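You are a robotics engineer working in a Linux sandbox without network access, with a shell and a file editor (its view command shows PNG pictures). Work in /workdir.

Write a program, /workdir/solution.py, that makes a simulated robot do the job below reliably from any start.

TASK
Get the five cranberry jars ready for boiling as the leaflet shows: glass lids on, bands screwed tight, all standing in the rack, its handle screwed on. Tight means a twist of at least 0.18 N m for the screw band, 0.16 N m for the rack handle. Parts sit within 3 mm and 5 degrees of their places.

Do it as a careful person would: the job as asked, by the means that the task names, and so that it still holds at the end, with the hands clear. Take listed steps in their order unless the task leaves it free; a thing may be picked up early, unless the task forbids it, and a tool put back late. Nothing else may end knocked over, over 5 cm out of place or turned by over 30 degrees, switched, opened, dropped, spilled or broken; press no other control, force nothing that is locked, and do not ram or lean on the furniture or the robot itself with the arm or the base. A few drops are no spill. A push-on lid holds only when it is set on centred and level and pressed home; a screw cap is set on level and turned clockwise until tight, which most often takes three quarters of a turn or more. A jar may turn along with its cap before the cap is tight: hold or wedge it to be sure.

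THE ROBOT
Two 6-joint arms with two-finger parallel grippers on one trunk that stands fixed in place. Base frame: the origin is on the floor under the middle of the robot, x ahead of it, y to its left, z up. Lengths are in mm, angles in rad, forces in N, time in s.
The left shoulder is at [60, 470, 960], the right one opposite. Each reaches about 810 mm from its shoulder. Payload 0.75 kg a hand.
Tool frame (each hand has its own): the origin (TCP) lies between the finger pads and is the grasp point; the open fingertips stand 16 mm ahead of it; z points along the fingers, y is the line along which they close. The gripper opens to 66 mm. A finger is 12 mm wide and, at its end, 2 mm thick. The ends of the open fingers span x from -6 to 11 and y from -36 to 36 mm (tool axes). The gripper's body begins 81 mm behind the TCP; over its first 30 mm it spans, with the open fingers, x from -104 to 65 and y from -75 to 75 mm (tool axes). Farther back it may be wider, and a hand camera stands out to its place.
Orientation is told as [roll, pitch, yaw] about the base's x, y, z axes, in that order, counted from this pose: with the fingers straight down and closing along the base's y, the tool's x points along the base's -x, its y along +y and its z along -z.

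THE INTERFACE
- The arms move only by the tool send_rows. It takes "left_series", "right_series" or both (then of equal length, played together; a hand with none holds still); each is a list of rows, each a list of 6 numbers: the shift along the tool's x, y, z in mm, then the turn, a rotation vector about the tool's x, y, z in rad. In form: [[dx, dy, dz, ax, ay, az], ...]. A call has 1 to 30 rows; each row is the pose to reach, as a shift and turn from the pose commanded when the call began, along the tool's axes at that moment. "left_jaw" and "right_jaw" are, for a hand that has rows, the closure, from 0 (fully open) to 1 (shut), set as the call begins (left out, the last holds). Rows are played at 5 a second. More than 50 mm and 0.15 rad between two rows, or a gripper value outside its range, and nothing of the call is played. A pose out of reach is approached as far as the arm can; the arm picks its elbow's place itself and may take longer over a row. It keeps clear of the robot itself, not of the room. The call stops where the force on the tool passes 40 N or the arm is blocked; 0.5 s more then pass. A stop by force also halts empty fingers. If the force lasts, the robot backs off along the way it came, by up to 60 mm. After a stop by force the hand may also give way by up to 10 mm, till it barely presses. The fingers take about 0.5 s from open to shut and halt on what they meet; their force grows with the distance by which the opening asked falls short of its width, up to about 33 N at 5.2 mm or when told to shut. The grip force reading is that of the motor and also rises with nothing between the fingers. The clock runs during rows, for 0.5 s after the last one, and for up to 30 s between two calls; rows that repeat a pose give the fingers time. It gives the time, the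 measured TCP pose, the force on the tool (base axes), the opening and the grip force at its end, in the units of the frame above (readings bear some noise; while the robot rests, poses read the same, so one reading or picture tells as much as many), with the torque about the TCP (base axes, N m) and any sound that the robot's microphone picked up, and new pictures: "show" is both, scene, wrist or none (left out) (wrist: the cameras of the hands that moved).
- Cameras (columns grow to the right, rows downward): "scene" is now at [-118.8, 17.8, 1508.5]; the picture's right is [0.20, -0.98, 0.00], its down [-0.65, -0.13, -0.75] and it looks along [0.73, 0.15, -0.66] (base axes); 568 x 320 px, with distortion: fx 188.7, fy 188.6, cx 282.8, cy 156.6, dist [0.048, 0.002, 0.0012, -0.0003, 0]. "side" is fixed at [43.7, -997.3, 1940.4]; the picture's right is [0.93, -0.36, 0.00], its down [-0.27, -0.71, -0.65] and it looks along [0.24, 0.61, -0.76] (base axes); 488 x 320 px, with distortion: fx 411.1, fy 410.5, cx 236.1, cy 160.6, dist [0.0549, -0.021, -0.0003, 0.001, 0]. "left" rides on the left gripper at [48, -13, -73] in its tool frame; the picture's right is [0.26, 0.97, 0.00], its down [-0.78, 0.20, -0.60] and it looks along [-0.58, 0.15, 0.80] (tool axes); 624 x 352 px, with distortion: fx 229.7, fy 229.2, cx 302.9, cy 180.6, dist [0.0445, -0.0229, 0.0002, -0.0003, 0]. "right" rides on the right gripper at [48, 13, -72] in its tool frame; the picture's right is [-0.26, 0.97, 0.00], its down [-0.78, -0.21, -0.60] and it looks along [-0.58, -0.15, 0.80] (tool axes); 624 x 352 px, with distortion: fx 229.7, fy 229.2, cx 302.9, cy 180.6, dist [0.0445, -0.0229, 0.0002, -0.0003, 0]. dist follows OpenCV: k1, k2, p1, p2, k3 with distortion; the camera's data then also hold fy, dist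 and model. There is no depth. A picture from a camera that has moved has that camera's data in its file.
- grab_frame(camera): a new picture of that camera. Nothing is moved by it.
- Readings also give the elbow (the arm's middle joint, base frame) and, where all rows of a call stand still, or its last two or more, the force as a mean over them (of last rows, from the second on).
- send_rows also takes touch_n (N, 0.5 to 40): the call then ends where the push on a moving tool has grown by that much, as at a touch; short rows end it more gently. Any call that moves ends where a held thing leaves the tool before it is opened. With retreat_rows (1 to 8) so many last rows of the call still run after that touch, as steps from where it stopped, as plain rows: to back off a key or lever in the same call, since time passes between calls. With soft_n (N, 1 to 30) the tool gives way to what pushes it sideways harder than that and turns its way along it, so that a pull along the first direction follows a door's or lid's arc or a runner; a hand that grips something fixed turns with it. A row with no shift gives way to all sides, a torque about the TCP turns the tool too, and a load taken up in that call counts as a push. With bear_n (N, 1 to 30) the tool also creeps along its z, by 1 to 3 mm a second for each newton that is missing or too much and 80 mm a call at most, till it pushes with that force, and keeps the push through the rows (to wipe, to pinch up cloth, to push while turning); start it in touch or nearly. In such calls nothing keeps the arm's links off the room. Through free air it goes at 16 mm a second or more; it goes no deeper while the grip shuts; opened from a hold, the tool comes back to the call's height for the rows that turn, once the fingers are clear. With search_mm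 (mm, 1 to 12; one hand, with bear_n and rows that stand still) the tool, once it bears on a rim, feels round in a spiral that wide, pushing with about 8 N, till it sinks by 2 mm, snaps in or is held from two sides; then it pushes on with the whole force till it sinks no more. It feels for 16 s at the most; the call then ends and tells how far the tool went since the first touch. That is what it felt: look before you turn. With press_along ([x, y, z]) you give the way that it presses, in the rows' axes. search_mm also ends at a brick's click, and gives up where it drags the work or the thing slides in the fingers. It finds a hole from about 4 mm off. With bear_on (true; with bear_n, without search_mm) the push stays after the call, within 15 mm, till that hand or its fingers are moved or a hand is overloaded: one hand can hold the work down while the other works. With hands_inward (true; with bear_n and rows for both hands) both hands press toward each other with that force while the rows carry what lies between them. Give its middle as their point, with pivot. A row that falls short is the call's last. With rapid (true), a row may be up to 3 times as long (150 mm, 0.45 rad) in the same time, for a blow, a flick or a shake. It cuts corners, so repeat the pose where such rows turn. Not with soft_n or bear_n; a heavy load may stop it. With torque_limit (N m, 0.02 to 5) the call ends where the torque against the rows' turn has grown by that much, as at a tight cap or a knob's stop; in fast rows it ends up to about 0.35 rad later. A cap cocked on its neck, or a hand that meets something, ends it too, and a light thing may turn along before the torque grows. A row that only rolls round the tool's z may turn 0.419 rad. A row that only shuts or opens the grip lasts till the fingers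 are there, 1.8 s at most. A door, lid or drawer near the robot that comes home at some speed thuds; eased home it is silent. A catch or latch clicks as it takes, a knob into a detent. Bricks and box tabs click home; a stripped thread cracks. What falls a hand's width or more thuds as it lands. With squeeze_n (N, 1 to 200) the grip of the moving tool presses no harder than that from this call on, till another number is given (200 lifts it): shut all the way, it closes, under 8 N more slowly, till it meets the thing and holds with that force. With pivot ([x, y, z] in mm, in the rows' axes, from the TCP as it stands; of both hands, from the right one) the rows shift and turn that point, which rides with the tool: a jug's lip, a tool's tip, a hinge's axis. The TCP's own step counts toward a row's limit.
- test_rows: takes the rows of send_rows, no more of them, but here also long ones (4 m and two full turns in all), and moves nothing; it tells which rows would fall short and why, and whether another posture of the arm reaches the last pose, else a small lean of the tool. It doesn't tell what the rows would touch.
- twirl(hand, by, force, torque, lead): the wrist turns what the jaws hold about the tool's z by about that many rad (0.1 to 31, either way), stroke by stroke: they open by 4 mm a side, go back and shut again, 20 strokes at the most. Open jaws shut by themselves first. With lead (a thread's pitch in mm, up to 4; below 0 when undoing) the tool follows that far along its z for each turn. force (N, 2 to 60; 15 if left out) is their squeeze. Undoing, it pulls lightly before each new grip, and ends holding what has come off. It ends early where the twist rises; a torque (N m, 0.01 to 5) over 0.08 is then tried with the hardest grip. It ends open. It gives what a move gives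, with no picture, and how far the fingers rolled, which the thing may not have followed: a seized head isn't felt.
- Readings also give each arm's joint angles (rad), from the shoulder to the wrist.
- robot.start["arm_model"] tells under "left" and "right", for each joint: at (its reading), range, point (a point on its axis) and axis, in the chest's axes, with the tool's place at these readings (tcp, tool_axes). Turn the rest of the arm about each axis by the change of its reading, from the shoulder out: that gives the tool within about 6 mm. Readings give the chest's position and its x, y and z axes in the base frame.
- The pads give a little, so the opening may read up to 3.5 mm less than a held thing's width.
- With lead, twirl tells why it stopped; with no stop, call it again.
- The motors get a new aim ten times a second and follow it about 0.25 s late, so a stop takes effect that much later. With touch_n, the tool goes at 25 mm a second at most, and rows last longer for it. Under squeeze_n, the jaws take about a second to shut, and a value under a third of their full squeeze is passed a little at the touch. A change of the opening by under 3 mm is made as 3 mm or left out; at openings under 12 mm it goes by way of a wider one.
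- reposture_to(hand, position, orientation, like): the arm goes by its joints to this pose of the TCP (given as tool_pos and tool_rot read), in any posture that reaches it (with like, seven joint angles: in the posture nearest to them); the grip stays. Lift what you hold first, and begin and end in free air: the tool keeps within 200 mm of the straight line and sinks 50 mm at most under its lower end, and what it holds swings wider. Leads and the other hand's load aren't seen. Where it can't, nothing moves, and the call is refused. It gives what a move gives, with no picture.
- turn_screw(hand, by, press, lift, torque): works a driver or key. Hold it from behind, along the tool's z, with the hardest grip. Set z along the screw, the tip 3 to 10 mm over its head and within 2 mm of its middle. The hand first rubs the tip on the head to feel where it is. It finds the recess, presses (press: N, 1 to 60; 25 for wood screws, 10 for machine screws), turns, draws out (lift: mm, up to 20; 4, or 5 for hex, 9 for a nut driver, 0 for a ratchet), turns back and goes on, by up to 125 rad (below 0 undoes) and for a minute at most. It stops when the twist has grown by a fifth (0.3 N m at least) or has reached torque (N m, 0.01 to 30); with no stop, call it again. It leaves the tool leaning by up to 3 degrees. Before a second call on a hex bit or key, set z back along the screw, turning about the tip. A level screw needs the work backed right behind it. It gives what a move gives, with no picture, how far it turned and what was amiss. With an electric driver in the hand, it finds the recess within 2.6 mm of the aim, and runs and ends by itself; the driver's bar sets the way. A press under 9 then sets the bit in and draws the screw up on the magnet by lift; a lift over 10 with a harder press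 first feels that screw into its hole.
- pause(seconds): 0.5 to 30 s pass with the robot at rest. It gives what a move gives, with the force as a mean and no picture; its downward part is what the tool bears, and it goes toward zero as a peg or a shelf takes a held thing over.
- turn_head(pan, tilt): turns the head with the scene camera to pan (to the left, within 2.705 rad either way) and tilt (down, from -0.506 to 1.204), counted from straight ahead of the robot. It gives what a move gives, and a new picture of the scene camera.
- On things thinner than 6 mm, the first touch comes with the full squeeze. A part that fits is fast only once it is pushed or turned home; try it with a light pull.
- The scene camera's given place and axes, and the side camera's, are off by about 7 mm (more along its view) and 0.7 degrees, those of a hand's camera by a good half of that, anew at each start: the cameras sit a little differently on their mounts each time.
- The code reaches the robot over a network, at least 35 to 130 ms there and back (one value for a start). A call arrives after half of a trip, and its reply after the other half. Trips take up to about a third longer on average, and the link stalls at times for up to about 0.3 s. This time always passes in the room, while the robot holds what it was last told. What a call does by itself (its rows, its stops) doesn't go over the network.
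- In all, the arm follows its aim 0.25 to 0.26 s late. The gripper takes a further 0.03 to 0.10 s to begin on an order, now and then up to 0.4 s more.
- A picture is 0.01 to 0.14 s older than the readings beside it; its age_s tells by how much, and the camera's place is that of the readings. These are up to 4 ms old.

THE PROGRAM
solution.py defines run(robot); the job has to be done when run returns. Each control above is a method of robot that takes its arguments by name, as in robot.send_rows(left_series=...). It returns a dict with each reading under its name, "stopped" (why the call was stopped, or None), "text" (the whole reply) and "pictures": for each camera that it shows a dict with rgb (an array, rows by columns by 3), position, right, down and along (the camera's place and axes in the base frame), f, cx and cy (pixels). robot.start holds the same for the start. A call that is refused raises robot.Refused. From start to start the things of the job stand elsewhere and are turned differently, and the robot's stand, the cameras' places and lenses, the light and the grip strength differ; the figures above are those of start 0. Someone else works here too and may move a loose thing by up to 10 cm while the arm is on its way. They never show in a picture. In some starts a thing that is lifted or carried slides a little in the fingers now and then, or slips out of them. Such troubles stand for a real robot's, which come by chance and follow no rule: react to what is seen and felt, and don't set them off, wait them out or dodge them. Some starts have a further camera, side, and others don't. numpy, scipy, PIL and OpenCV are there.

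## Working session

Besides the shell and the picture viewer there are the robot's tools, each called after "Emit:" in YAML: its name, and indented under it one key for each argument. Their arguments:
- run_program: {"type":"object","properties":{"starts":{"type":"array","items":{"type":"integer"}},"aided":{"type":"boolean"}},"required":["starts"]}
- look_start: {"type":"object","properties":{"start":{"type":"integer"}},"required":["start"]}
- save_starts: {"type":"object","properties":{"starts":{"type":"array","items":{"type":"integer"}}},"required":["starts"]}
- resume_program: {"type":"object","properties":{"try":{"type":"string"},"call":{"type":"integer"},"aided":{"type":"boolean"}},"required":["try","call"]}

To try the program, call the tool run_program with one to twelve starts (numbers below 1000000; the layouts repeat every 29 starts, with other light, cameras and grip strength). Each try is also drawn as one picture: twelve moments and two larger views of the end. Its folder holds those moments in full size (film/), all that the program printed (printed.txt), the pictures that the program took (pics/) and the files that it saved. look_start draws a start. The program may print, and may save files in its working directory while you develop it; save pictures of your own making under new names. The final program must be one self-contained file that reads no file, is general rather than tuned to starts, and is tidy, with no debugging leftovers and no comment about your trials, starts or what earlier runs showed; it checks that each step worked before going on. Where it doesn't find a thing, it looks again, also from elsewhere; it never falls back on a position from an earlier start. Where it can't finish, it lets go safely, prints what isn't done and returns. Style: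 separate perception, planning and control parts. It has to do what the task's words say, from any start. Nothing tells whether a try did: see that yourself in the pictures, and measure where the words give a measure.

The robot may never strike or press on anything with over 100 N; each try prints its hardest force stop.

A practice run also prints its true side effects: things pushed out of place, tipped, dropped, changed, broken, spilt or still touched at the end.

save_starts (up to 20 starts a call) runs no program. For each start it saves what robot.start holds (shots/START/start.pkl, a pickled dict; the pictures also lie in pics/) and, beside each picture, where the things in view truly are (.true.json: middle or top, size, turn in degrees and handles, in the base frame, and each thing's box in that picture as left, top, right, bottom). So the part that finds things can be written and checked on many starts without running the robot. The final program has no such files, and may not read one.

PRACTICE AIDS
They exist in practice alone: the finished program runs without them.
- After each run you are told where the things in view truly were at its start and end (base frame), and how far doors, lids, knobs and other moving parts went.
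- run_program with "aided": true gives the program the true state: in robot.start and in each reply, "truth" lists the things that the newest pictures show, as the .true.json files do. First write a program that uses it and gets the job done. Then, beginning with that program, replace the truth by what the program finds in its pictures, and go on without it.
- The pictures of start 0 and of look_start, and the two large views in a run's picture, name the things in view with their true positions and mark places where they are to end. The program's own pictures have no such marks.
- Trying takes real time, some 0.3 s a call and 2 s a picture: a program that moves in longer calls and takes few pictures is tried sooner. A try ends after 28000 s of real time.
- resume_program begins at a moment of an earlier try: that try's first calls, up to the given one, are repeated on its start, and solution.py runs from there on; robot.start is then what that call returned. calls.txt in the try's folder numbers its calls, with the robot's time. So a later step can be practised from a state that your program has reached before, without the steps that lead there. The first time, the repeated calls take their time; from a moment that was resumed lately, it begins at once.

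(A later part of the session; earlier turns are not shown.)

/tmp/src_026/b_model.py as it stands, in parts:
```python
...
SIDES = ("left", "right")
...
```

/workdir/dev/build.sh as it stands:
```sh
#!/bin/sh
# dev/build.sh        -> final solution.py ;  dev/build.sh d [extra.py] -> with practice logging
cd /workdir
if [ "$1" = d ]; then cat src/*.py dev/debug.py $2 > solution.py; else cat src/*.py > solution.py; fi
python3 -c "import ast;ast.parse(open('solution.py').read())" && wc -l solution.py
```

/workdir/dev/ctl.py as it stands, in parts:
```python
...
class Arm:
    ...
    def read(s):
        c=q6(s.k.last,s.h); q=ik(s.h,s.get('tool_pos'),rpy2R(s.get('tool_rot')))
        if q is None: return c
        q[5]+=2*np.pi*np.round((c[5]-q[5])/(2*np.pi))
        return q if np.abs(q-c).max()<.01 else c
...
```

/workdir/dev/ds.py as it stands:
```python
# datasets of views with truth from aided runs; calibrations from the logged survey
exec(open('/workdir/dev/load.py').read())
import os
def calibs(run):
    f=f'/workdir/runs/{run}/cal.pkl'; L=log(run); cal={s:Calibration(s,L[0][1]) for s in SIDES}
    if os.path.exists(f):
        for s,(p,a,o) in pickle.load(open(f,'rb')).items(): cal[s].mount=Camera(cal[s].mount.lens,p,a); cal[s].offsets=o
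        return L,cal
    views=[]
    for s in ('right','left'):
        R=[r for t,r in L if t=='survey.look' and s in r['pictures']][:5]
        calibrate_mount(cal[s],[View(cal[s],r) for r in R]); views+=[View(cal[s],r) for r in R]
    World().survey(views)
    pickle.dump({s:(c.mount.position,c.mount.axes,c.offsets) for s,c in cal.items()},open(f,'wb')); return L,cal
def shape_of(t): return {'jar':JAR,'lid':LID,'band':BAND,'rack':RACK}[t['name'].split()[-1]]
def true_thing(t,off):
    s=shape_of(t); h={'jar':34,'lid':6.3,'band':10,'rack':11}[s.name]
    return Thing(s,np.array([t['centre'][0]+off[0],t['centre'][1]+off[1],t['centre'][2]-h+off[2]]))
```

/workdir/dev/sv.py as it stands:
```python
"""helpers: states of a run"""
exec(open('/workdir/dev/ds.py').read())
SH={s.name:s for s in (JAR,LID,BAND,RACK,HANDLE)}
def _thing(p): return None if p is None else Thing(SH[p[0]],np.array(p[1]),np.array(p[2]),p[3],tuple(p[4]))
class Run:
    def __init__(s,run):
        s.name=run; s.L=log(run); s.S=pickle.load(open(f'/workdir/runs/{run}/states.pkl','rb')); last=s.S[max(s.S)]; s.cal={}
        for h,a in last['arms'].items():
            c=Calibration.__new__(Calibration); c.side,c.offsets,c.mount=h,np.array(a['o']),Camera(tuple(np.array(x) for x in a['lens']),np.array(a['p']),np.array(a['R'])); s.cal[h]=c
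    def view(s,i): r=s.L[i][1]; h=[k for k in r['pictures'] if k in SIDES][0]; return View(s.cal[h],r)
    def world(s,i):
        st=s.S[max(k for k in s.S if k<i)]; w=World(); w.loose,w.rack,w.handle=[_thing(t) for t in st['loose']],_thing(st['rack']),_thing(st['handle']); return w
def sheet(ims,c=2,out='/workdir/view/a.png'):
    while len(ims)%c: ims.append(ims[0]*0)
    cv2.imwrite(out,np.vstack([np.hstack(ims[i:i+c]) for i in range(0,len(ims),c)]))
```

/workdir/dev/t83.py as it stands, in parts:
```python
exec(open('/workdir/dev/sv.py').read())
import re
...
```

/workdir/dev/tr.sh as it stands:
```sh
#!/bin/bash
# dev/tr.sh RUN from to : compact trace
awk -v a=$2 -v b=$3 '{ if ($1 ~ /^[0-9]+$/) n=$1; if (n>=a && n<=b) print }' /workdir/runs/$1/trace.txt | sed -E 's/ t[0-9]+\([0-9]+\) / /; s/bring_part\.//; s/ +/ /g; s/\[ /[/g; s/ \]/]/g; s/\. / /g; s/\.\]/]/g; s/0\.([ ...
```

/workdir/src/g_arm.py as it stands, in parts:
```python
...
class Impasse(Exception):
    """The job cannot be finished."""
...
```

View /workdir/view/a.png

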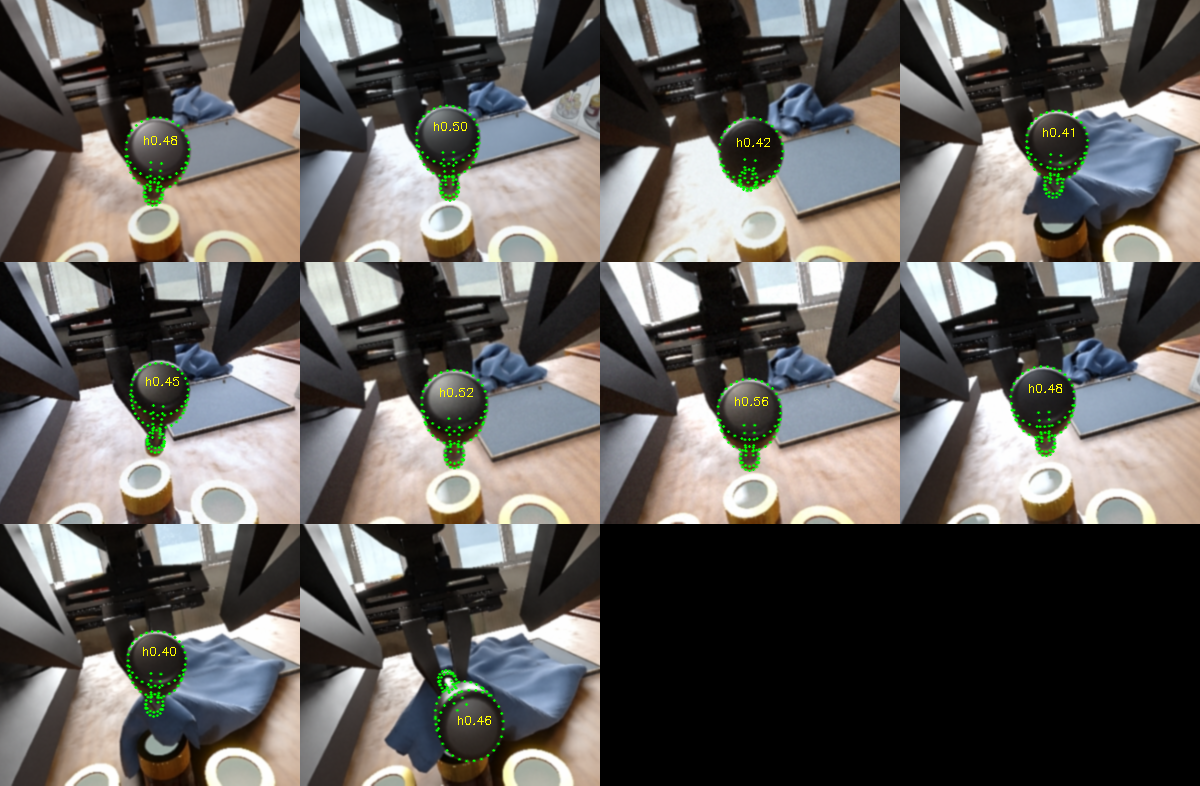

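```bash
cd /workdir; timeout 300 python3 dev/fake.py 11 19 2>&1 | tail -4; dev/build.sh d
```

```text
11 bbbbbjjjjjlllllr Done: five closed jars stand in the rack, and its handle is on.
   sim 810 s, calls 411, pics 80, cpu 6.3 bend (np.float64(0.61), 108) min clr (12, 0.0) max lean 0.36
19 bbbbbjjjjjlllllr Done: five closed jars stand in the rack, and its handle is on.
   sim 819 s, calls 418, pics 82, cpu 6.3 bend (np.float64(0.49), 183) min clr (12, 0.0) max lean 0.5
1877 solution.py
```

Emit:
run_program:
  starts: [116,98,106,112,115,100,105,107]

```text
start 116: the program ran to its end; ended at 979 s after 521 calls; force stops 0; side effects: none; picture: runs/029_start116/film.png
truly, at the start (base frame, mm): preserving rack middle [563.0, 93.0, 756.0], turned -86.0 degrees; cranberry jar middle [623.0, 375.0, 785.0], turned -90.0 degrees; glass sealing lid middle [623.0, -89.0, 757.0], turned -90.0 degrees; cranberry jar middle [623.0, 289.0, 785.0], turned -90.0 degrees; glass sealing lid middle [623.0, -175.0, 757.0], turned -90.0 degrees; cranberry jar middle [535.0, 461.0, 785.0], turned -90.0 degrees; glass sealing lid middle [623.0, -261.0, 757.0], turned -90.0 degrees; cranberry jar middle [535.0, 375.0, 785.0], turned -90.0 degrees; glass sealing lid middle [547.0, -131.0, 757.0], turned -156.0 degrees; cranberry jar middle [535.0, 289.0, 785.0], turned -90.0 degrees; glass sealing lid middle [517.0, -243.0, 757.0], turned 75.0 degrees; screw band middle [435.0, 423.0, 761.0], turned 34.0 degrees; screw band middle [447.0, 289.0, 761.0], turned -90.0 degrees; screw band middle [447.0, -89.0, 761.0], turned -90.0 degrees; screw band middle [447.0, -175.0, 761.0], turned -90.0 degrees; screw band middle [447.0, -261.0, 761.0], turned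 -90.0 degrees
truly, at the end (base frame, mm): preserving rack middle [302.0, 5.0, 756.0], turned -85.0 degrees; cranberry jar middle [372.0, 12.0, 783.0], turned -166.0 degrees; glass sealing lid middle [241.0, 41.0, 817.0], turned 102.0 degrees; cranberry jar middle [330.0, -61.0, 783.0], turned -142.0 degrees; glass sealing lid middle [372.0, 12.0, 817.0], turned -149.0 degrees; cranberry jar middle [317.0, 75.0, 783.0], turned 58.0 degrees; glass sealing lid middle [316.0, 75.0, 817.0], turned 127.0 degrees; cranberry jar middle [241.0, 42.0, 783.0], turned 97.0 degrees; glass sealing lid middle [249.0, -43.0, 817.0], turned -172.0 degrees; cranberry jar middle [248.0, -43.0, 783.0], turned -173.0 degrees; glass sealing lid middle [330.0, -62.0, 817.0], turned 73.0 degrees; screw band middle [372.0, 12.0, 816.0], turned -122.0 degrees; screw band middle [317.0, 75.0, 816.0], turned -50.0 degrees; screw band middle [248.0, -43.0, 816.0], turned 148.0 degrees; screw band middle [330.0, -61.0, 816.0], turned 161.0 degrees; screw band middle [241.0, 42.0, 816.0], turned 78.0 degrees
Done: five closed jars stand in the rack, and its handle is on.

start 98: the program ran to its end; ended at 933 s after 511 calls; force stops 0; side effects: wash shorts was pushed out of place; picture: runs/029_start98/film.png
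truly, at the start (base frame, mm): preserving rack middle [569.0, 73.0, 756.0], turned -91.0 degrees; cranberry jar middle [625.0, 316.0, 785.0], turned 72.0 degrees; glass sealing lid middle [623.0, -139.0, 757.0], turned -90.0 degrees; cranberry jar middle [623.0, 239.0, 785.0], turned -90.0 degrees; glass sealing lid middle [452.0, -128.0, 757.0], turned 164.0 degrees; cranberry jar middle [465.0, 403.0, 785.0], turned 169.0 degrees; glass sealing lid middle [630.0, -296.0, 757.0], turned -150.0 degrees; cranberry jar middle [535.0, 325.0, 785.0], turned -90.0 degrees; glass sealing lid middle [535.0, -139.0, 757.0], turned -90.0 degrees; cranberry jar middle [535.0, 239.0, 785.0], turned -90.0 degrees; glass sealing lid middle [535.0, -225.0, 757.0], turned -90.0 degrees; screw band middle [447.0, 325.0, 761.0], turned -90.0 degrees; screw band middle [447.0, 239.0, 761.0], turned -90.0 degrees; screw band middle [444.0, -218.0, 761.0], turned 139.0 degrees; screw band middle [543.0, -303.0, 761.0], turned -157.0 degrees; screw band middle [447.0, -311.0, 761.0], turned -90.0 degrees
truly, at the end (base frame, mm): preserving rack middle [312.0, -2.0, 756.0], turned -83.0 degrees; cranberry jar middle [383.0, 8.0, 783.0], turned 8.0 degrees; glass sealing lid middle [383.0, 7.0, 817.0], turned -139.0 degrees; cranberry jar middle [261.0, -51.0, 783.0], turned -119.0 degrees; glass sealing lid middle [261.0, -51.0, 817.0], turned 179.0 degrees; cranberry jar middle [249.0, 33.0, 783.0], turned 12.0 degrees; glass sealing lid middle [327.0, 67.0, 817.0], turned -158.0 degrees; cranberry jar middle [342.0, -68.0, 783.0], turned -143.0 degrees; glass sealing lid middle [342.0, -67.0, 817.0], turned -80.0 degrees; cranberry jar middle [327.0, 68.0, 783.0], turned -145.0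 degrees; glass sealing lid middle [250.0, 34.0, 817.0], turned -163.0 degrees; screw band middle [327.0, 68.0, 816.0], turned 64.0 degrees; screw band middle [249.0, 33.0, 816.0], turned 41.0 degrees; screw band middle [261.0, -51.0, 816.0], turned 63.0 degrees; screw band middle [383.0, 8.0, 816.0], turned 124.0 degrees; screw band middle [342.0, -68.0, 816.0], turned -145.0 degrees
Once more, as the rack did not follow the hand
Once more, as the lid slipped out of the fingers
Once more, as the band is not where it was
Done: five closed jars stand in the rack, and its handle is on.

start 106: the program ran to its end; ended at 843 s after 450 calls; force stops 0; side effects: none; picture: runs/029_start106/film.png
truly, at the start (base frame, mm): preserving rack middle [562.0, 111.0, 756.0], turned -88.0 degrees; cranberry jar middle [601.0, 362.0, 785.0], turned -163.0 degrees; glass sealing lid middle [623.0, -89.0, 757.0], turned -90.0 degrees; cranberry jar middle [623.0, 289.0, 785.0], turned -90.0 degrees; glass sealing lid middle [623.0, -175.0, 757.0], turned -90.0 degrees; cranberry jar middle [468.0, 452.0, 785.0], turned 157.0 degrees; glass sealing lid middle [592.0, -249.0, 757.0], turned -83.0 degrees; cranberry jar middle [484.0, 367.0, 785.0], turned -94.0 degrees; glass sealing lid middle [535.0, -89.0, 757.0], turned -90.0 degrees; cranberry jar middle [535.0, 289.0, 785.0], turned -90.0 degrees; glass sealing lid middle [525.0, -191.0, 757.0], turned 88.0 degrees; screw band middle [331.0, 407.0, 755.0], turned 76.0 degrees; screw band middle [447.0, 289.0, 761.0], turned -90.0 degrees; screw band middle [447.0, -89.0, 761.0], turned -90.0 degrees; screw band middle [438.0, -172.0, 761.0], turned 117.0 degrees; screw band middle [474.0,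 -268.0, 761.0], turned 57.0 degrees
truly, at the end (base frame, mm): preserving rack middle [308.0, 3.0, 756.0], turned -82.0 degrees; cranberry jar middle [378.0, 14.0, 783.0], turned 130.0 degrees; glass sealing lid middle [246.0, 37.0, 817.0], turned -9.0 degrees; cranberry jar middle [245.0, 37.0, 783.0], turned -144.0 degrees; glass sealing lid middle [378.0, 14.0, 817.0], turned -135.0 degrees; cranberry jar middle [320.0, 74.0, 783.0], turned -37.0 degrees; glass sealing lid middle [319.0, 73.0, 817.0], turned 149.0 degrees; cranberry jar middle [340.0, -60.0, 783.0], turned -139.0 degrees; glass sealing lid middle [256.0, -48.0, 817.0], turned -73.0 degrees; cranberry jar middle [257.0, -47.0, 783.0], turned -146.0 degrees; glass sealing lid middle [340.0, -60.0, 817.0], turned 104.0 degrees; screw band middle [378.0, 14.0, 816.0], turned -70.0 degrees; screw band middle [320.0, 74.0, 816.0], turned -35.0 degrees; screw band middle [257.0, -47.0, 816.0], turned -175.0 degrees; screw band middle [340.0, -60.0, 816.0], turned 27.0 degrees; screw band middle [245.0, 37.0, 816.0], turned -14.0 degrees
Done: five closed jars stand in the rack, and its handle is on.

start 112: the program ran to its end; ended at 1277 s after 504 calls; force stops 0; side effects: none; picture: runs/029_start112/film.png
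truly, at the start (base frame, mm): preserving rack middle [570.0, 110.0, 756.0], turned -88.0 degrees; cranberry jar middle [623.0, 375.0, 785.0], turned -90.0 degrees; glass sealing lid middle [623.0, -89.0, 757.0], turned -90.0 degrees; cranberry jar middle [623.0, 289.0, 785.0], turned -90.0 degrees; glass sealing lid middle [623.0, -175.0, 757.0], turned -90.0 degrees; cranberry jar middle [565.0, 457.0, 785.0], turned -2.0 degrees; glass sealing lid middle [623.0, -261.0, 757.0], turned -90.0 degrees; cranberry jar middle [535.0, 375.0, 785.0], turned -90.0 degrees; glass sealing lid middle [535.0, -89.0, 757.0], turned -90.0 degrees; cranberry jar middle [535.0, 289.0, 785.0], turned -90.0 degrees; glass sealing lid middle [536.0, -246.0, 757.0], turned -176.0 degrees; screw band middle [447.0, 375.0, 761.0], turned -90.0 degrees; screw band middle [433.0, 293.0, 761.0], turned -81.0 degrees; screw band middle [447.0, -89.0, 761.0], turned -90.0 degrees; screw band middle [447.0, -175.0, 761.0], turned -90.0 degrees; screw band middle [447.0, -261.0, 761.0], turned -90.0 degrees
truly, at the end (base frame, mm): preserving rack middle [301.0, 8.0, 756.0], turned -82.0 degrees; cranberry jar middle [372.0, 17.0, 783.0], turned 127.0 degrees; glass sealing lid middle [238.0, 39.0, 817.0], turned 151.0 degrees; cranberry jar middle [238.0, 39.0, 783.0], turned 113.0 degrees; glass sealing lid middle [372.0, 17.0, 817.0], turned 140.0 degrees; cranberry jar middle [313.0, 78.0, 783.0], turned -33.0 degrees; glass sealing lid middle [314.0, 79.0, 817.0], turned -45.0 degrees; cranberry jar middle [332.0, -58.0, 783.0], turned -136.0 degrees; glass sealing lid middle [252.0, -42.0, 817.0], turned -72.0 degrees; cranberry jar middle [251.0, -42.0, 783.0], turned -135.0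 degrees; glass sealing lid middle [332.0, -58.0, 817.0], turned -148.0 degrees; screw band middle [372.0, 17.0, 816.0], turned 91.0 degrees; screw band middle [313.0, 78.0, 816.0], turned 157.0 degrees; screw band middle [251.0, -42.0, 816.0], turned -174.0 degrees; screw band middle [332.0, -58.0, 821.0], turned -71.0 degrees; screw band middle [238.0, 39.0, 816.0], turned 124.0 degrees
Once more, as the lid slipped out of the fingers
Once more, as the fingers did not get round the thing
Once more, as the lid is not where it was
Once more, as the fingers did not get round the thing
Once more, as the lid is not where it was
Once more, as the band is not seen on its jar
Once more, as the band is not seen on its jar
Once more, as the band is not seen on its jar
Once more, as the band is not seen on its jar
Once more, as the band is not seen on its jar
Once more, as the band is not seen on its jar
Once more, as the band is not seen on its jar
Once more, as the band is not seen on its jar
Once more, as the band is not seen on its jar
Once more, as the band is not seen on its jar
Stopping, as the band is not seen on its jar
Not done: 1 bands to screw tight, 1 handle to screw on

start 115: the program ran to its end; ended at 998 s after 481 calls; force stops 0; side effects: none; picture: runs/029_start115/film.png
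truly, at the start (base frame, mm): preserving rack middle [505.0, 100.0, 756.0], turned -76.0 degrees; cranberry jar middle [627.0, 373.0, 785.0], turned -93.0 degrees; glass sealing lid middle [623.0, -89.0, 757.0], turned -90.0 degrees; cranberry jar middle [622.0, 288.0, 785.0], turned -93.0 degrees; glass sealing lid middle [623.0, -175.0, 757.0], turned -90.0 degrees; cranberry jar middle [545.0, 464.0, 785.0], turned -93.0 degrees; glass sealing lid middle [623.0, -261.0, 757.0], turned -90.0 degrees; cranberry jar middle [532.0, 371.0, 785.0], turned -77.0 degrees; glass sealing lid middle [521.0, -92.0, 757.0], turned 176.0 degrees; cranberry jar middle [535.0, 293.0, 785.0], turned -93.0 degrees; glass sealing lid middle [535.0, -175.0, 757.0], turned -90.0 degrees; screw band middle [438.0, 407.0, 761.0], turned 3.0 degrees; screw band middle [447.0, 298.0, 761.0], turned -93.0 degrees; screw band middle [438.0, -126.0, 761.0], turned -120.0 degrees; screw band middle [542.0, -257.0, 761.0], turned 121.0 degrees; screw band middle [447.0, -261.0, 761.0], turned -90.0 degrees
truly, at the end (base frame, mm): preserving rack middle [301.0, 11.0, 756.0], turned -90.0 degrees; cranberry jar middle [373.0, 12.0, 783.0], turned 47.0 degrees; glass sealing lid middle [244.0, 54.0, 817.0], turned 70.0 degrees; cranberry jar middle [323.0, -57.0, 783.0], turned -159.0 degrees; glass sealing lid middle [374.0, 13.0, 817.0], turned 75.0 degrees; cranberry jar middle [323.0, 80.0, 783.0], turned -139.0 degrees; glass sealing lid middle [323.0, 80.0, 817.0], turned -54.0 degrees; cranberry jar middle [245.0, 54.0, 783.0], turned 55.0 degrees; glass sealing lid middle [243.0, -30.0, 817.0], turned -165.0 degrees; cranberry jar middle [243.0, -30.0, 783.0], turned -129.0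 degrees; glass sealing lid middle [323.0, -58.0, 817.0], turned -69.0 degrees; screw band middle [323.0, 80.0, 816.0], turned -148.0 degrees; screw band middle [245.0, 54.0, 816.0], turned -48.0 degrees; screw band middle [243.0, -30.0, 816.0], turned 156.0 degrees; screw band middle [373.0, 12.0, 816.0], turned -89.0 degrees; screw band middle [323.0, -57.0, 816.0], turned -165.0 degrees
Once more, as the fingers did not get round the thing
Once more, as the fingers did not get round the thing
Once more, as the fingers did not get round the thing
Once more, as the fingers did not get round the thing
Once more, as the fingers did not get round the thing
Done: five closed jars stand in the rack, and its handle is on.

start 100: the program ran to its end; ended at 1018 s after 472 calls; force stops 0; side effects: none; picture: runs/029_start100/film.png
truly, at the start (base frame, mm): preserving rack middle [555.0, 74.0, 756.0], turned -88.0 degrees; cranberry jar middle [623.0, 375.0, 785.0], turned -90.0 degrees; glass sealing lid middle [639.0, -92.0, 757.0], turned 107.0 degrees; cranberry jar middle [623.0, 289.0, 785.0], turned -90.0 degrees; glass sealing lid middle [623.0, -175.0, 757.0], turned -90.0 degrees; cranberry jar middle [535.0, 461.0, 785.0], turned -90.0 degrees; glass sealing lid middle [645.0, -249.0, 757.0], turned 42.0 degrees; cranberry jar middle [469.0, 367.0, 785.0], turned 31.0 degrees; glass sealing lid middle [535.0, -89.0, 757.0], turned -90.0 degrees; cranberry jar middle [535.0, 289.0, 785.0], turned -90.0 degrees; glass sealing lid middle [517.0, -195.0, 757.0], turned -90.0 degrees; screw band middle [322.0, 389.0, 755.0], turned 135.0 degrees; screw band middle [447.0, 289.0, 761.0], turned -90.0 degrees; screw band middle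 [447.0, -89.0, 761.0], turned -90.0 degrees; screw band middle [447.0, -175.0, 761.0], turned -90.0 degrees; screw band middle [468.0, -261.0, 761.0], turned 91.0 degrees
truly, at the end (base frame, mm): preserving rack middle [308.0, 0.0, 756.0], turned -85.0 degrees; cranberry jar middle [378.0, 6.0, 783.0], turned 96.0 degrees; glass sealing lid middle [247.0, 37.0, 817.0], turned -84.0 degrees; cranberry jar middle [248.0, 37.0, 783.0], turned 68.0 degrees; glass sealing lid middle [377.0, 6.0, 817.0], turned -164.0 degrees; cranberry jar middle [324.0, 68.0, 783.0], turned -124.0 degrees; glass sealing lid middle [323.0, 69.0, 817.0], turned 83.0 degrees; cranberry jar middle [338.0, -65.0, 783.0], turned -19.0 degrees; glass sealing lid middle [256.0, -47.0, 817.0], turned -74.0 degrees; cranberry jar middle [256.0, -48.0, 783.0], turned -149.0 degrees; glass sealing lid middle [337.0, -64.0, 817.0], turned -69.0 degrees; screw band middle [378.0, 6.0, 816.0], turned -34.0 degrees; screw band middle [324.0, 68.0, 816.0], turned 144.0 degrees; screw band middle [256.0, -48.0, 816.0], turned -174.0 degrees; screw band middle [338.0, -65.0, 816.0], turned -172.0 degrees; screw band middle [248.0, 37.0, 816.0], turned -130.0 degrees
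Once more, as the jar slipped out of the fingers
Once more, as the fingers did not get round the thing
Once more, as the fingers did not get round the thing
Once more, as the fingers did not get round the thing
Once more, as the fingers did not get round the thing
Once more, as the fingers did not get round the thing
Once more, as the fingers did not get round the thing
Once more, as the fingers did not get round the thing
Once more, as the fingers did not get round the thing
Once more, as the fingers did not get round the thing
Once more, as the fingers did not get round the thing
Stopping, as the fingers did not get round the thing
Not done: 1 handle to screw on

start 105: the program ran to its end; ended at 883 s after 467 calls; force stops 0; side effects: none; picture: runs/029_start105/film.png
truly, at the start (base frame, mm): preserving rack middle [559.0, 114.0, 756.0], turned -94.0 degrees; cranberry jar middle [615.0, 388.0, 785.0], turned -41.0 degrees; glass sealing lid middle [639.0, -97.0, 757.0], turned -49.0 degrees; cranberry jar middle [623.0, 289.0, 785.0], turned -90.0 degrees; glass sealing lid middle [621.0, -174.0, 757.0], turned -163.0 degrees; cranberry jar middle [535.0, 461.0, 785.0], turned -90.0 degrees; glass sealing lid middle [633.0, -253.0, 757.0], turned -86.0 degrees; cranberry jar middle [535.0, 375.0, 785.0], turned -90.0 degrees; glass sealing lid middle [534.0, -87.0, 757.0], turned -86.0 degrees; cranberry jar middle [535.0, 289.0, 785.0], turned -90.0 degrees; glass sealing lid middle [540.0, -258.0, 757.0], turned -135.0 degrees; screw band middle [441.0, 400.0, 761.0], turned -78.0 degrees; screw band middle [447.0, 289.0, 761.0], turned -90.0 degrees; screw band middle [447.0, -92.0, 761.0], turned -86.0 degrees; screw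 band middle [452.0, -178.0, 761.0], turned -86.0 degrees; screw band middle [457.0, -264.0, 761.0], turned -86.0 degrees
truly, at the end (base frame, mm): preserving rack middle [312.0, 2.0, 756.0], turned -89.0 degrees; cranberry jar middle [382.0, 3.0, 783.0], turned -136.0 degrees; glass sealing lid middle [335.0, -66.0, 817.0], turned -122.0 degrees; cranberry jar middle [335.0, -66.0, 783.0], turned -176.0 degrees; glass sealing lid middle [382.0, 3.0, 817.0], turned -160.0 degrees; cranberry jar middle [331.0, 70.0, 783.0], turned -149.0 degrees; glass sealing lid middle [332.0, 70.0, 817.0], turned -63.0 degrees; cranberry jar middle [252.0, 43.0, 783.0], turned 58.0 degrees; glass sealing lid middle [255.0, -44.0, 817.0], turned -82.0 degrees; cranberry jar middle [255.0, -43.0, 783.0], turned -146.0 degrees; glass sealing lid middle [251.0, 43.0, 817.0], turned 124.0 degrees; screw band middle [382.0, 3.0, 816.0], turned 115.0 degrees; screw band middle [331.0, 70.0, 816.0], turned 121.0 degrees; screw band middle [255.0, -43.0, 816.0], turned 175.0 degrees; screw band middle [335.0, -66.0, 816.0], turned 152.0 degrees; screw band middle [252.0, 43.0, 816.0], turned 74.0 degrees
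Done: five closed jars stand in the rack, and its handle is on.

start 107: the program ran to its end; ended at 881 s after 463 calls; force stops 0; side effects: none; picture: runs/029_start107/film.png
truly, at the start (base frame, mm): preserving rack middle [561.0, 107.0, 756.0], turned -86.0 degrees; cranberry jar middle [623.0, 375.0, 785.0], turned -90.0 degrees; glass sealing lid middle [645.0, -94.0, 757.0], turned 36.0 degrees; cranberry jar middle [623.0, 289.0, 785.0], turned -90.0 degrees; glass sealing lid middle [623.0, -175.0, 757.0], turned -90.0 degrees; cranberry jar middle [535.0, 461.0, 785.0], turned -90.0 degrees; glass sealing lid middle [628.0, -245.0, 757.0], turned -90.0 degrees; cranberry jar middle [535.0, 375.0, 785.0], turned -90.0 degrees; glass sealing lid middle [535.0, -89.0, 757.0], turned -90.0 degrees; cranberry jar middle [535.0, 289.0, 785.0], turned -90.0 degrees; glass sealing lid middle [529.0, -196.0, 757.0], turned -104.0 degrees; screw band middle [447.0, 375.0, 761.0], turned -90.0 degrees; screw band middle [447.0, 289.0, 761.0], turned -90.0 degrees; screw band middle [447.0, -89.0, 761.0], turned -90.0 degrees; screw band middle [447.0, -175.0, 761.0], turned -90.0 degrees; screw band middle [447.0, -261.0, 761.0], turned -90.0 degrees
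truly, at the end (base frame, mm): preserving rack middle [304.0, -1.0, 756.0], turned -84.0 degrees; cranberry jar middle [373.0, 5.0, 783.0], turned -170.0 degrees; glass sealing lid middle [244.0, 35.0, 817.0], turned 1.0 degrees; cranberry jar middle [244.0, 35.0, 783.0], turned -127.0 degrees; glass sealing lid middle [374.0, 5.0, 817.0], turned -147.0 degrees; cranberry jar middle [320.0, 67.0, 783.0], turned -134.0 degrees; glass sealing lid middle [321.0, 67.0, 817.0], turned -72.0 degrees; cranberry jar middle [332.0, -68.0, 783.0], turned 157.0 degrees; glass sealing lid middle [250.0, -49.0, 817.0], turned 105.0 degrees; cranberry jar middle [250.0, -49.0, 783.0], turned 48.0 degrees; glass sealing lid middle [331.0, -68.0, 817.0], turned -125.0 degrees; screw band middle [373.0, 5.0, 816.0], turned 116.0 degrees; screw band middle [320.0, 67.0, 816.0], turned 103.0 degrees; screw band middle [250.0, -49.0, 816.0], turned 2.0 degrees; screw band middle [332.0, -68.0, 816.0], turned 146.0 degrees; screw band middle [244.0, 35.0, 816.0], turned -159.0 degrees
Done: five closed jars stand in the rack, and its handle is on.
```

```bash
cd /workdir
for s in 116 98 106 112 115 100 105 107; do echo "== $s"; grep -n "bare" runs/029_start$s/trace.txt | awk '{printf "%s ", substr($NF,1,1)}'; echo; grep -B1 '^!!' runs/029_start$s/trace.txt | grep -v '^--' | awk '/^!!/{print p " -> " $0} {p=substr($0,1,60)}' | cut -c1-150 | head -8; done; grep STEP runs/029_start98/trace.txt | tail -3;  grep STEP runs/029_start100/trace.txt | tail -2; grep STEP runs/029_start112/trace.txt | tail -2
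```

```text
== 116
F F F F F F F F T T T T T T 
521 l t979(3574) leave.grip n2 tip [ 282.3  440.4 1005.1] z( -> !! Done: five closed jars stand in the rack, and its handle is on.
== 98
T 
    rack True rack [320.3  11.1 746.4] ax(0.001 -0.002) m0.3 -> !! Once more, as the rack did not follow the hand
141 r t304(877) bring_part.insert.aim_at_well.look n23 tip [ -> !! Once more, as the lid slipped out of the fingers
176 r t379(1081) bring_part.fetch.look n5 tip [ 426.5 -314.7 -> !! Once more, as the band is not where it was
511 l t933(2802) leave.grip n2 tip [ 281.8  443.6 1001.6] z( -> !! Done: five closed jars stand in the rack, and its handle is on.
== 106
T 
450 l t843(2445) leave.grip n2 tip [ 285.9  442.3 1002.5] z( -> !! Done: five closed jars stand in the rack, and its handle is on.
== 112

91 r t214(555) bring_part.set_aside n21 tip [629.9 -88.1 801 -> !! Once more, as the lid slipped out of the fingers
99 r t228(586) bring_part.fetch.pick_up.take.move n5 tip [ 5 -> !! Once more, as the fingers did not get round the thing
101 r t231(594) bring_part.fetch.look n5 tip [ 525.4 -254.7  -> !! Once more, as the lid is not where it was
134 r t302(790) bring_part.fetch.pick_up.take.move n4 tip [  -> !! Once more, as the fingers did not get round the thing
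136 r t304(798) bring_part.fetch.look n5 tip [ 613.8 -182.1  -> !! Once more, as the lid is not where it was
    rack True rack [308.5   5.9 746.7] ax(-0.001 -0.007) m0. -> !! Once more, as the band is not seen on its jar
    rack True rack [308.5   5.9 746.8] ax(-0.001 -0.007) m0. -> !! Once more, as the band is not seen on its jar
    rack True rack [308.7   5.8 746.8] ax(-0.001 -0.005) m0. -> !! Once more, as the band is not seen on its jar
== 115
T 
359 l t725(2184) set_handle.fetch_handle.pick_up.take.move n -> !! Once more, as the fingers did not get round the thing
371 l t754(2265) set_handle.fetch_handle.pick_up.take.move n -> !! Once more, as the fingers did not get round the thing
383 l t784(2327) set_handle.fetch_handle.pick_up.take.move n -> !! Once more, as the fingers did not get round the thing
395 l t813(2390) set_handle.fetch_handle.pick_up.take.move n -> !! Once more, as the fingers did not get round the thing
407 l t843(2453) set_handle.fetch_handle.pick_up.take.move n -> !! Once more, as the fingers did not get round the thing
481 l t998(2916) leave.grip n2 tip [ 284.4  441.3 1002.9] z( -> !! Done: five closed jars stand in the rack, and its handle is on.
== 100

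63 l t150(438) bring_part.insert.aim_at_well.look n20 tip [4 -> !! Once more, as the jar slipped out of the fingers
379 l t754(2236) set_handle.fetch_handle.pick_up.take.move n -> !! Once more, as the fingers did not get round the thing
389 l t782(2300) set_handle.fetch_handle.pick_up.take.move n -> !! Once more, as the fingers did not get round the thing
399 l t811(2370) set_handle.fetch_handle.pick_up.take.move n -> !! Once more, as the fingers did not get round the thing
409 l t839(2434) set_handle.fetch_handle.pick_up.take.move n -> !! Once more, as the fingers did not get round the thing
419 l t867(2506) set_handle.fetch_handle.pick_up.take.move n -> !! Once more, as the fingers did not get round the thing
429 l t896(2600) set_handle.fetch_handle.pick_up.take.move n -> !! Once more, as the fingers did not get round the thing
439 l t925(2678) set_handle.fetch_handle.pick_up.take.move n -> !! Once more, as the fingers did not get round the thing
== 105
T 
467 l t883(2754) leave.grip n2 tip [ 284.3  441.  1003.6] z( -> !! Done: five closed jars stand in the rack, and its handle is on.
== 107
T 
463 l t881(2470) leave.grip n2 tip [ 285.   441.5 1003. ] z( -> !! Done: five closed jars stand in the rack, and its handle is on.
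STEP 396 tighten_band 4
STEP 431 set_handle
STEP 463 tighten_handle right
STEP 343 tighten_band 4
STEP 370 set_handle
STEP 311 tighten_band 3
STEP 341 tighten_band 4
```

```bash
cd /workdir; sh dev/tr.sh 029_start100 370 390 | cut -c1-160; sh dev/tr.sh 029_start115 348 420 | cut -c1-160 | grep -v "locate_handle" | head -70; sh dev/tr.sh 029_start98 431 447 | cut -c1-160
```

```text
370 r tighten_band.let_go [330.2 -68.6 867.6] z(.007 .017) F [0 0 -2] Tz 0.0 w 65.6 PIC 
 part 4 band [333.2 -64.5 807.2] ax(-.008 -.018) m.76 rel [-1.7 -2.4 -0.7] 
STEP 370 set_handle
371 r set_handle.fetch_handle.locate_handle.take_arm.park [287.7 -437.7 999.8] z(-.015 -.004) F [2 -0 -2] Tz .07 w 65.6 
372 l set_handle.fetch_handle.locate_handle.look [597.1 471.2 891.3] z(.015 -.003) F [-9 0 -1] Tz .06 w 65.8 PIC 
373 l set_handle.fetch_handle.locate_handle.look [599.9 453.6 887.2] z(.010 .002) F [-1 1 1] Tz -.05 w 65.8 PIC 
 handle handle [631.2 413.8 759.1] ax(-.369 .929) m.70
374 l set_handle.fetch_handle.look [614.1 456.6 803] z(.004 -.003) F [-2 -1 0] Tz -.01 w 65.8 PIC 
375 l set_handle.fetch_handle.pick_up.take.move [612 460.5 760.5] z(.003 -.002) F [2 -1 1] Tz .03 w 31.8 
376 l set_handle.fetch_handle.pick_up.take.lower [610.1 461.4 751.6] z(-.005 .001) F [2 0 5] Tz 0.0 w 32.0 
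 lower off [-0.3 0.5 -0.7]
377 l set_handle.fetch_handle.pick_up.take.grip [611.3 461.9 751.4] z(.000 -.002) F [2 -0 6] Tz -.03 w 13.6 
378 l set_handle.fetch_handle.pick_up.take.grip [611.7 462.6 751.6] z(.002 -.001) F [-1 0 5] Tz .04 w 31.4 
379 l set_handle.fetch_handle.pick_up.take.move [614.6 460.8 802.5] z(.011 -.005) F [0 0 -3] Tz -.07 w 31.6 
!! Once more, as the fingers did not get round the thing
380 l free_hands.grip [615.1 459.9 804.3] z(.010 -.003) F [-0 1 -2] Tz -.04 w 65.6 
381 l free_hands.look [596 463.9 920.1] z(-.001 .002) F [4 0 -2] Tz .04 w 65.6 PIC 
382 l set_handle.fetch_handle.locate_handle.look [597.6 469.2 875.6] z(-.008 .000) F [2 0 3] Tz .03 w 65.6 PIC 
383 l set_handle.fetch_handle.locate_handle.look [597.3 450.1 877.3] z(-.000 .002) F [4 1 -1] Tz -.05 w 65.6 PIC 
 handle handle [618.7 409.7 759.1] ax(-.327 .945) m.73
384 l set_handle.fetch_handle.look [601.7 453.7 800.2] z(.002 .000) F [1 -0 2] Tz -.06 w 65.6 PIC 
385 l set_handle.fetch_handle.pick_up.take.move [601.4 456.7 757.6] z(-.004 -.002) F [0 -1 2] Tz .02 w 31.6 
386 l set_handle.fetch_handle.pick_up.take.lower [600.3 457.2 751.5] z(-.010 -.001) F [-3 -0 3] Tz .01 w 31.6 
 lower off [-0.8 0.1 -1.1]
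387 l set_handle.fetch_handle.pick_up.take.grip [601.6 458.5 751.5] z(-.006 .001) F [-3 -0 4] Tz -.02 w 14.0 
388 l set_handle.fetch_handle.pick_up.take.grip [602 459.1 751.5] z(-.004 .001) F [0 -1 3] Tz .01 w 31.8 
389 l set_handle.fetch_handle.pick_up.take.move [603.5 458 801.3] z(.005 .001) F [0 0 -2] Tz -.04 w 31.8 
!! Once more, as the fingers did not get round the thing
390 l free_hands.grip [604 457.1 802.1] z(.007 .004) F [-0 -0 -3] Tz -.01 w 66.0 
 handle None
 handle handle [699.4 520.5 767.3] ax(-.773 -.633) m.86
 handle handle [701.9 522.1 755.7] ax(-.767 -.629) m.78
353 l set_handle.fetch_handle.look [651.7 485.3 835.9] z(.080 .004) F [-7 0 1] Tz .07 w 65.3 
354 l set_handle.fetch_handle.look [659.2 489 802.9] z(.079 .005) F [-5 0 1] Tz .03 w 65.3 PIC 
355 l set_handle.fetch_handle.pick_up.take.move [665.8 489.5 760.9] z(.107 .006) F [2 -0 2] Tz .02 w 32.3 
356 l set_handle.fetch_handle.pick_up.take.lower [664 490.2 752] z(.099 .006) F [-1 0 2] Tz .04 w 32.3 
 lower off [-0.2 -0.1 -1]
357 l set_handle.fetch_handle.pick_up.take.grip [663.5 491.3 751.5] z(.097 .010) F [-5 -0 5] Tz -.38 w 11.6 
358 l set_handle.fetch_handle.pick_up.take.grip [663.2 491.5 750.6] z(.094 .011) F [-3 -1 2] Tz -.06 w 32.3 
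359 l set_handle.fetch_handle.pick_up.take.move [661 491.1 806.7] z(.095 .007) F [2 2 -2] Tz -.08 w 32.3 
!! Once more, as the fingers did not get round the thing
360 l free_hands.grip [662.3 491 812.9] z(.094 .006) F [-3 1 -1] Tz -.04 w 66.0 
361 l free_hands.look [644.4 489.4 898.3] z(.109 .002) F [0 -0 -3] Tz -.03 w 66.0 
362 l free_hands.look [641.2 488.3 917.4] z(.118 .007) F [1 -0 -3] Tz -.07 w 66.0 PIC 
 handle handle [701.9 523.9 755.1] ax(-.708 -.694) m.74
365 l set_handle.fetch_handle.look [656 487.5 835.2] z(.109 .009) F [1 -0 1] Tz .07 w 66.0 
366 l set_handle.fetch_handle.look [662.3 486.7 802] z(.098 .006) F [-1 1 0] Tz .06 w 66.0 PIC 
367 l set_handle.fetch_handle.pick_up.take.move [667.3 487.8 758.4] z(.100 .005) F [-9 -1 1] Tz .08 w 32.0 
368 l set_handle.fetch_handle.pick_up.take.lower [667.5 488.8 753.1] z(.099 .009) F [-7 -1 1] Tz .02 w 32.0 
 lower off [0.5 -0.1 0.6]
369 l set_handle.fetch_handle.pick_up.take.grip [667.6 490 752.7] z(.096 .017) F [-10 -1 2] Tz -0.6 w 12.9 
370 l set_handle.fetch_handle.pick_up.take.grip [667.7 490 752.7] z(.098 .016) F [-6 -0 2] Tz -.06 w 32.0 
371 l set_handle.fetch_handle.pick_up.take.move [663.1 488.7 804.5] z(.103 .009) F [10 1 -0] Tz -.03 w 32.0 
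!! Once more, as the fingers did not get round the thing
372 l free_hands.grip [661.8 487.2 804.7] z(.105 .005) F [10 1 -1] Tz -.04 w 66.0 
373 l free_hands.look [645.3 486.2 893.1] z(.124 .003) F [7 0 -1] Tz -.06 w 66.0 
374 l free_hands.look [640.5 483.8 920.5] z(.116 .003) F [-1 0 -3] Tz -.05 w 66.0 PIC 
 handle handle [702.1 524 754] ax(-.692 -.710) m.72
377 l set_handle.fetch_handle.look [655.3 485 828.8] z(.101 .004) F [-5 -1 1] Tz .06 w 66.0 
378 l set_handle.fetch_handle.look [662.4 488.2 799.3] z(.097 .008) F [-6 -1 1] Tz .05 w 66.0 PIC 
379 l set_handle.fetch_handle.pick_up.take.move [669 488.4 760.7] z(.099 .009) F [-9 -1 1] Tz -.02 w 32.0 
380 l set_handle.fetch_handle.pick_up.take.lower [668.3 488.9 753.8] z(.097 .010) F [-4 -0 1] Tz .01 w 32.0 
 lower off [0.8 0.7 0.6]
381 l set_handle.fetch_handle.pick_up.take.grip [667.3 488.9 753.1] z(.092 .011) F [-8 0 3] Tz -.77 w 13.5 
382 l set_handle.fetch_handle.pick_up.take.grip [668.2 489 752.5] z(.096 .011) F [-6 -1 1] Tz -.05 w 31.7 
383 l set_handle.fetch_handle.pick_up.take.move [664 488.3 803] z(.113 .008) F [11 0 -2] Tz -.03 w 31.7 
!! Once more, as the fingers did not get round the thing
384 l free_hands.grip [661.6 488.5 803.2] z(.098 .008) F [-1 -1 -2] Tz -.08 w 65.7 
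385 l free_hands.look [644.5 487 890] z(.109 .002) F [1 -0 -2] Tz -.06 w 65.7 
386 l free_hands.look [640.9 485.5 918.9] z(.121 .005) F [3 0 -2] Tz -.05 w 65.7 PIC 
 handle handle [701.9 523.8 754.7] ax(-.688 -.714) m.70
389 l set_handle.fetch_handle.look [657.5 485 832.4] z(.108 .004) F [1 0 1] Tz .04 w 65.7 
390 l set_handle.fetch_handle.look [663.4 487.1 801.2] z(.103 .012) F [2 -1 2] Tz .03 w 65.7 PIC 
391 l set_handle.fetch_handle.pick_up.take.move [666.8 486.4 757.3] z(.117 .007) F [-2 -0 1] Tz .05 w 31.7 
392 l set_handle.fetch_handle.pick_up.take.lower [668.1 487.5 753.3] z(.124 .009) F [-1 0 2] Tz .07 w 31.7 
 lower off [0.5 -0.1 0.3]
393 l set_handle.fetch_handle.pick_up.take.grip [667.8 488 752.9] z(.122 .015) F [-3 -0 5] Tz -.65 w 13.9 
394 l set_handle.fetch_handle.pick_up.take.grip [667.9 488 752.8] z(.125 .014) F [-0 -0 2] Tz -.09 w 31.7 
395 l set_handle.fetch_handle.pick_up.take.move [665.2 488.3 805.6] z(.115 .013) F [4 0 -3] Tz -.01 w 31.7 
!! Once more, as the fingers did not get round the thing
396 l free_hands.grip [666.5 487.4 808.3] z(.120 .009) F [7 -0 -2] Tz 0.0 w 65.7 
397 l free_hands.look [649 485.1 902.1] z(.139 .001) F [8 0 -0] Tz -.03 w 65.7 
398 l free_hands.look [644.8 485 918.9] z(.137 .007) F [-0 -0 -1] Tz -.04 w 65.7 PIC 
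 handle handle [701.6 523.8 754.3] ax(-.682 -.718) m.71
401 l set_handle.fetch_handle.look [655.1 485.2 829.8] z(.098 .005) F [-3 -1 1] Tz .05 w 65.7 
402 l set_handle.fetch_handle.look [664 485.6 803.2] z(.106 .010) F [0 -0 1] Tz .05 w 65.7 PIC 
403 l set_handle.fetch_handle.pick_up.take.move [667.4 486.4 757.2] z(.114 .013) F [-2 -0 2] Tz .05 w 31.7 
404 l set_handle.fetch_handle.pick_up.take.lower [667.4 486.8 751.8] z(.115 .014) F [-2 -1 1] Tz .05 w 31.7 
 lower off [-0.6 -0.5 -1.1]
405 l set_handle.fetch_handle.pick_up.take.grip [666.9 487.3 751.8] z(.113 .019) F [-6 -0 3] Tz -.53 w 14.2 
406 l set_handle.fetch_handle.pick_up.take.grip [666.9 487 751.7] z(.111 .019) F [-2 0 2] Tz -.08 w 32.3 
407 l set_handle.fetch_handle.pick_up.take.move [664.8 485.9 806.4] z(.112 .010) F [0 1 -2] Tz -.05 w 32.3 
!! Once more, as the fingers did not get round the thing
408 l free_hands.grip [665 485.2 807.6] z(.112 .006) F [1 0 -2] Tz -.06 w 66.0 
409 l free_hands.look [646.8 483.2 902.9] z(.139 .003) F [1 -0 -2] Tz -.04 w 66.0 
410 l free_hands.look [644.4 481.6 918.8] z(.142 .001) F [5 0 -1] Tz -.03 w 66.0 PIC 
 handle handle [701.7 523.6 754.6] ax(-.679 -.721) m.74
413 l set_handle.fetch_handle.look [656.2 484.7 832.5] z(.119 .008) F [-3 0 1] Tz .06 w 66.0 
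414 l set_handle.fetch_handle.look [662.3 485.9 801.5] z(.119 .010) F [-2 -1 1] Tz .06 w 66.0 PIC 
431 r tighten_band.let_go [344 -57.3 871.2] z(.018 .014) F [-1 0 -3] Tz -.01 w 65.5 PIC 
 part 4 band [338.2 -63.1 807.1] ax(.001 .001) m.76 rel [-0.2 0.1 1.5] 
STEP 431 set_handle
432 r set_handle.fetch_handle.locate_handle.take_arm.park [321.9 -230.3 929.6] z(.011 .009) F [3 3 -0] Tz .02 w 65.5 
433 r set_handle.fetch_handle.locate_handle.take_arm.park [292.3 -398.5 988.4] z(-.006 .002) F [3 1 1] Tz .04 w 65.5 
434 r set_handle.fetch_handle.locate_handle.take_arm.park [286.9 -440.1 1003.5] z(-.004 .002) F [0 0 -3] Tz .01 w 65.5 
435 l set_handle.fetch_handle.locate_handle.look [556.7 451.1 887.8] z(.006 -.000) F [-7 0 0] Tz .05 w 65.7 PIC 
436 l set_handle.fetch_handle.locate_handle.look [551.8 427.2 883.9] z(-.003 -.002) F [0 -0 0] Tz -.08 w 65.7 PIC 
 handle handle [550.3 484 762.7] ax(.373 -.926) m.74
437 l set_handle.fetch_handle.look [571 434.5 809.4] z(.006 .000) F [-7 0 -0] Tz .09 w 65.7 PIC 
438 l set_handle.fetch_handle.pick_up.take.move [572.1 436.9 768] z(.012 -.001) F [1 -0 2] Tz .01 w 31.7 
439 l set_handle.fetch_handle.pick_up.take.lower [568.9 437.6 757.7] z(-.004 -.000) F [-0 -1 2] Tz .03 w 31.7 
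 lower off [0.2 -0.2 0.2]
440 l set_handle.fetch_handle.pick_up.take.grip [569.4 437.9 757.5] z(-.002 .000) F [0 -0 2] Tz .06 w 6.9 
441 l set_handle.fetch_handle.look [567.7 438.8 835.8] z(.000 .004) F [0 -0 -4] Tz .01 w 6.9 PIC 
 bare True
442 l set_handle.fetch_handle.hand_over [332.6 12 909.7] z(-.002 -.652) F [-4 4 0] Tz -.06 w 6.9 
443 r set_handle.fetch_handle.hand_over [329.3 -113.3 1032.7] z(.007 .711) F [-4 -2 -1] Tz 0.0 w 65.5 
444 r set_handle.fetch_handle.hand_over [332.9 -54.8 986.1] z(.007 .719) F [-2 -2 -0] Tz .03 w 65.5 PIC 
445 r set_handle.fetch_handle.hand_over.move [329.1 -27.4 948.4] z(.000 .704) F [-4 -4 0] Tz .09 w 65.5 
446 r set_handle.fetch_handle.hand_over.grip [329.8 -26.7 948.4] z(.001 .702) F [-3 -5 1] Tz .05 w 32.8 
447 l set_handle.fetch_handle.hand_over.grip [333.7 9.5 911.9] z(-.002 -.656) F [-4 4 1] Tz .06 w 39.9 
```

```bash
cd /workdir; python3 - <<'E'
exec(open('/workdir/dev/sv.py').read())
ims=[]
for run,ids in (('029_start100',(374,384,444)),('029_start115',(354,366,414)),('029_start98',(437,441,444))):
    R=Run(run)
    for i in ids:
        try: r=R.L[i][1]; h=[k for k in r['pictures'] if k in SIDES][0]
        except Exception: ims.append(ims[0]*0); continue
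        im=np.ascontiguousarray(r['pictures'][h]['rgb'][::-1,::-1,::-1][40:,100:540]); cv2.putText(im,run[9:]+' '+str(i),(2,14),0,.5,(0,255,255),1); ims.append(im)
sheet(ims,3)
E
```

```text
(no output)
```

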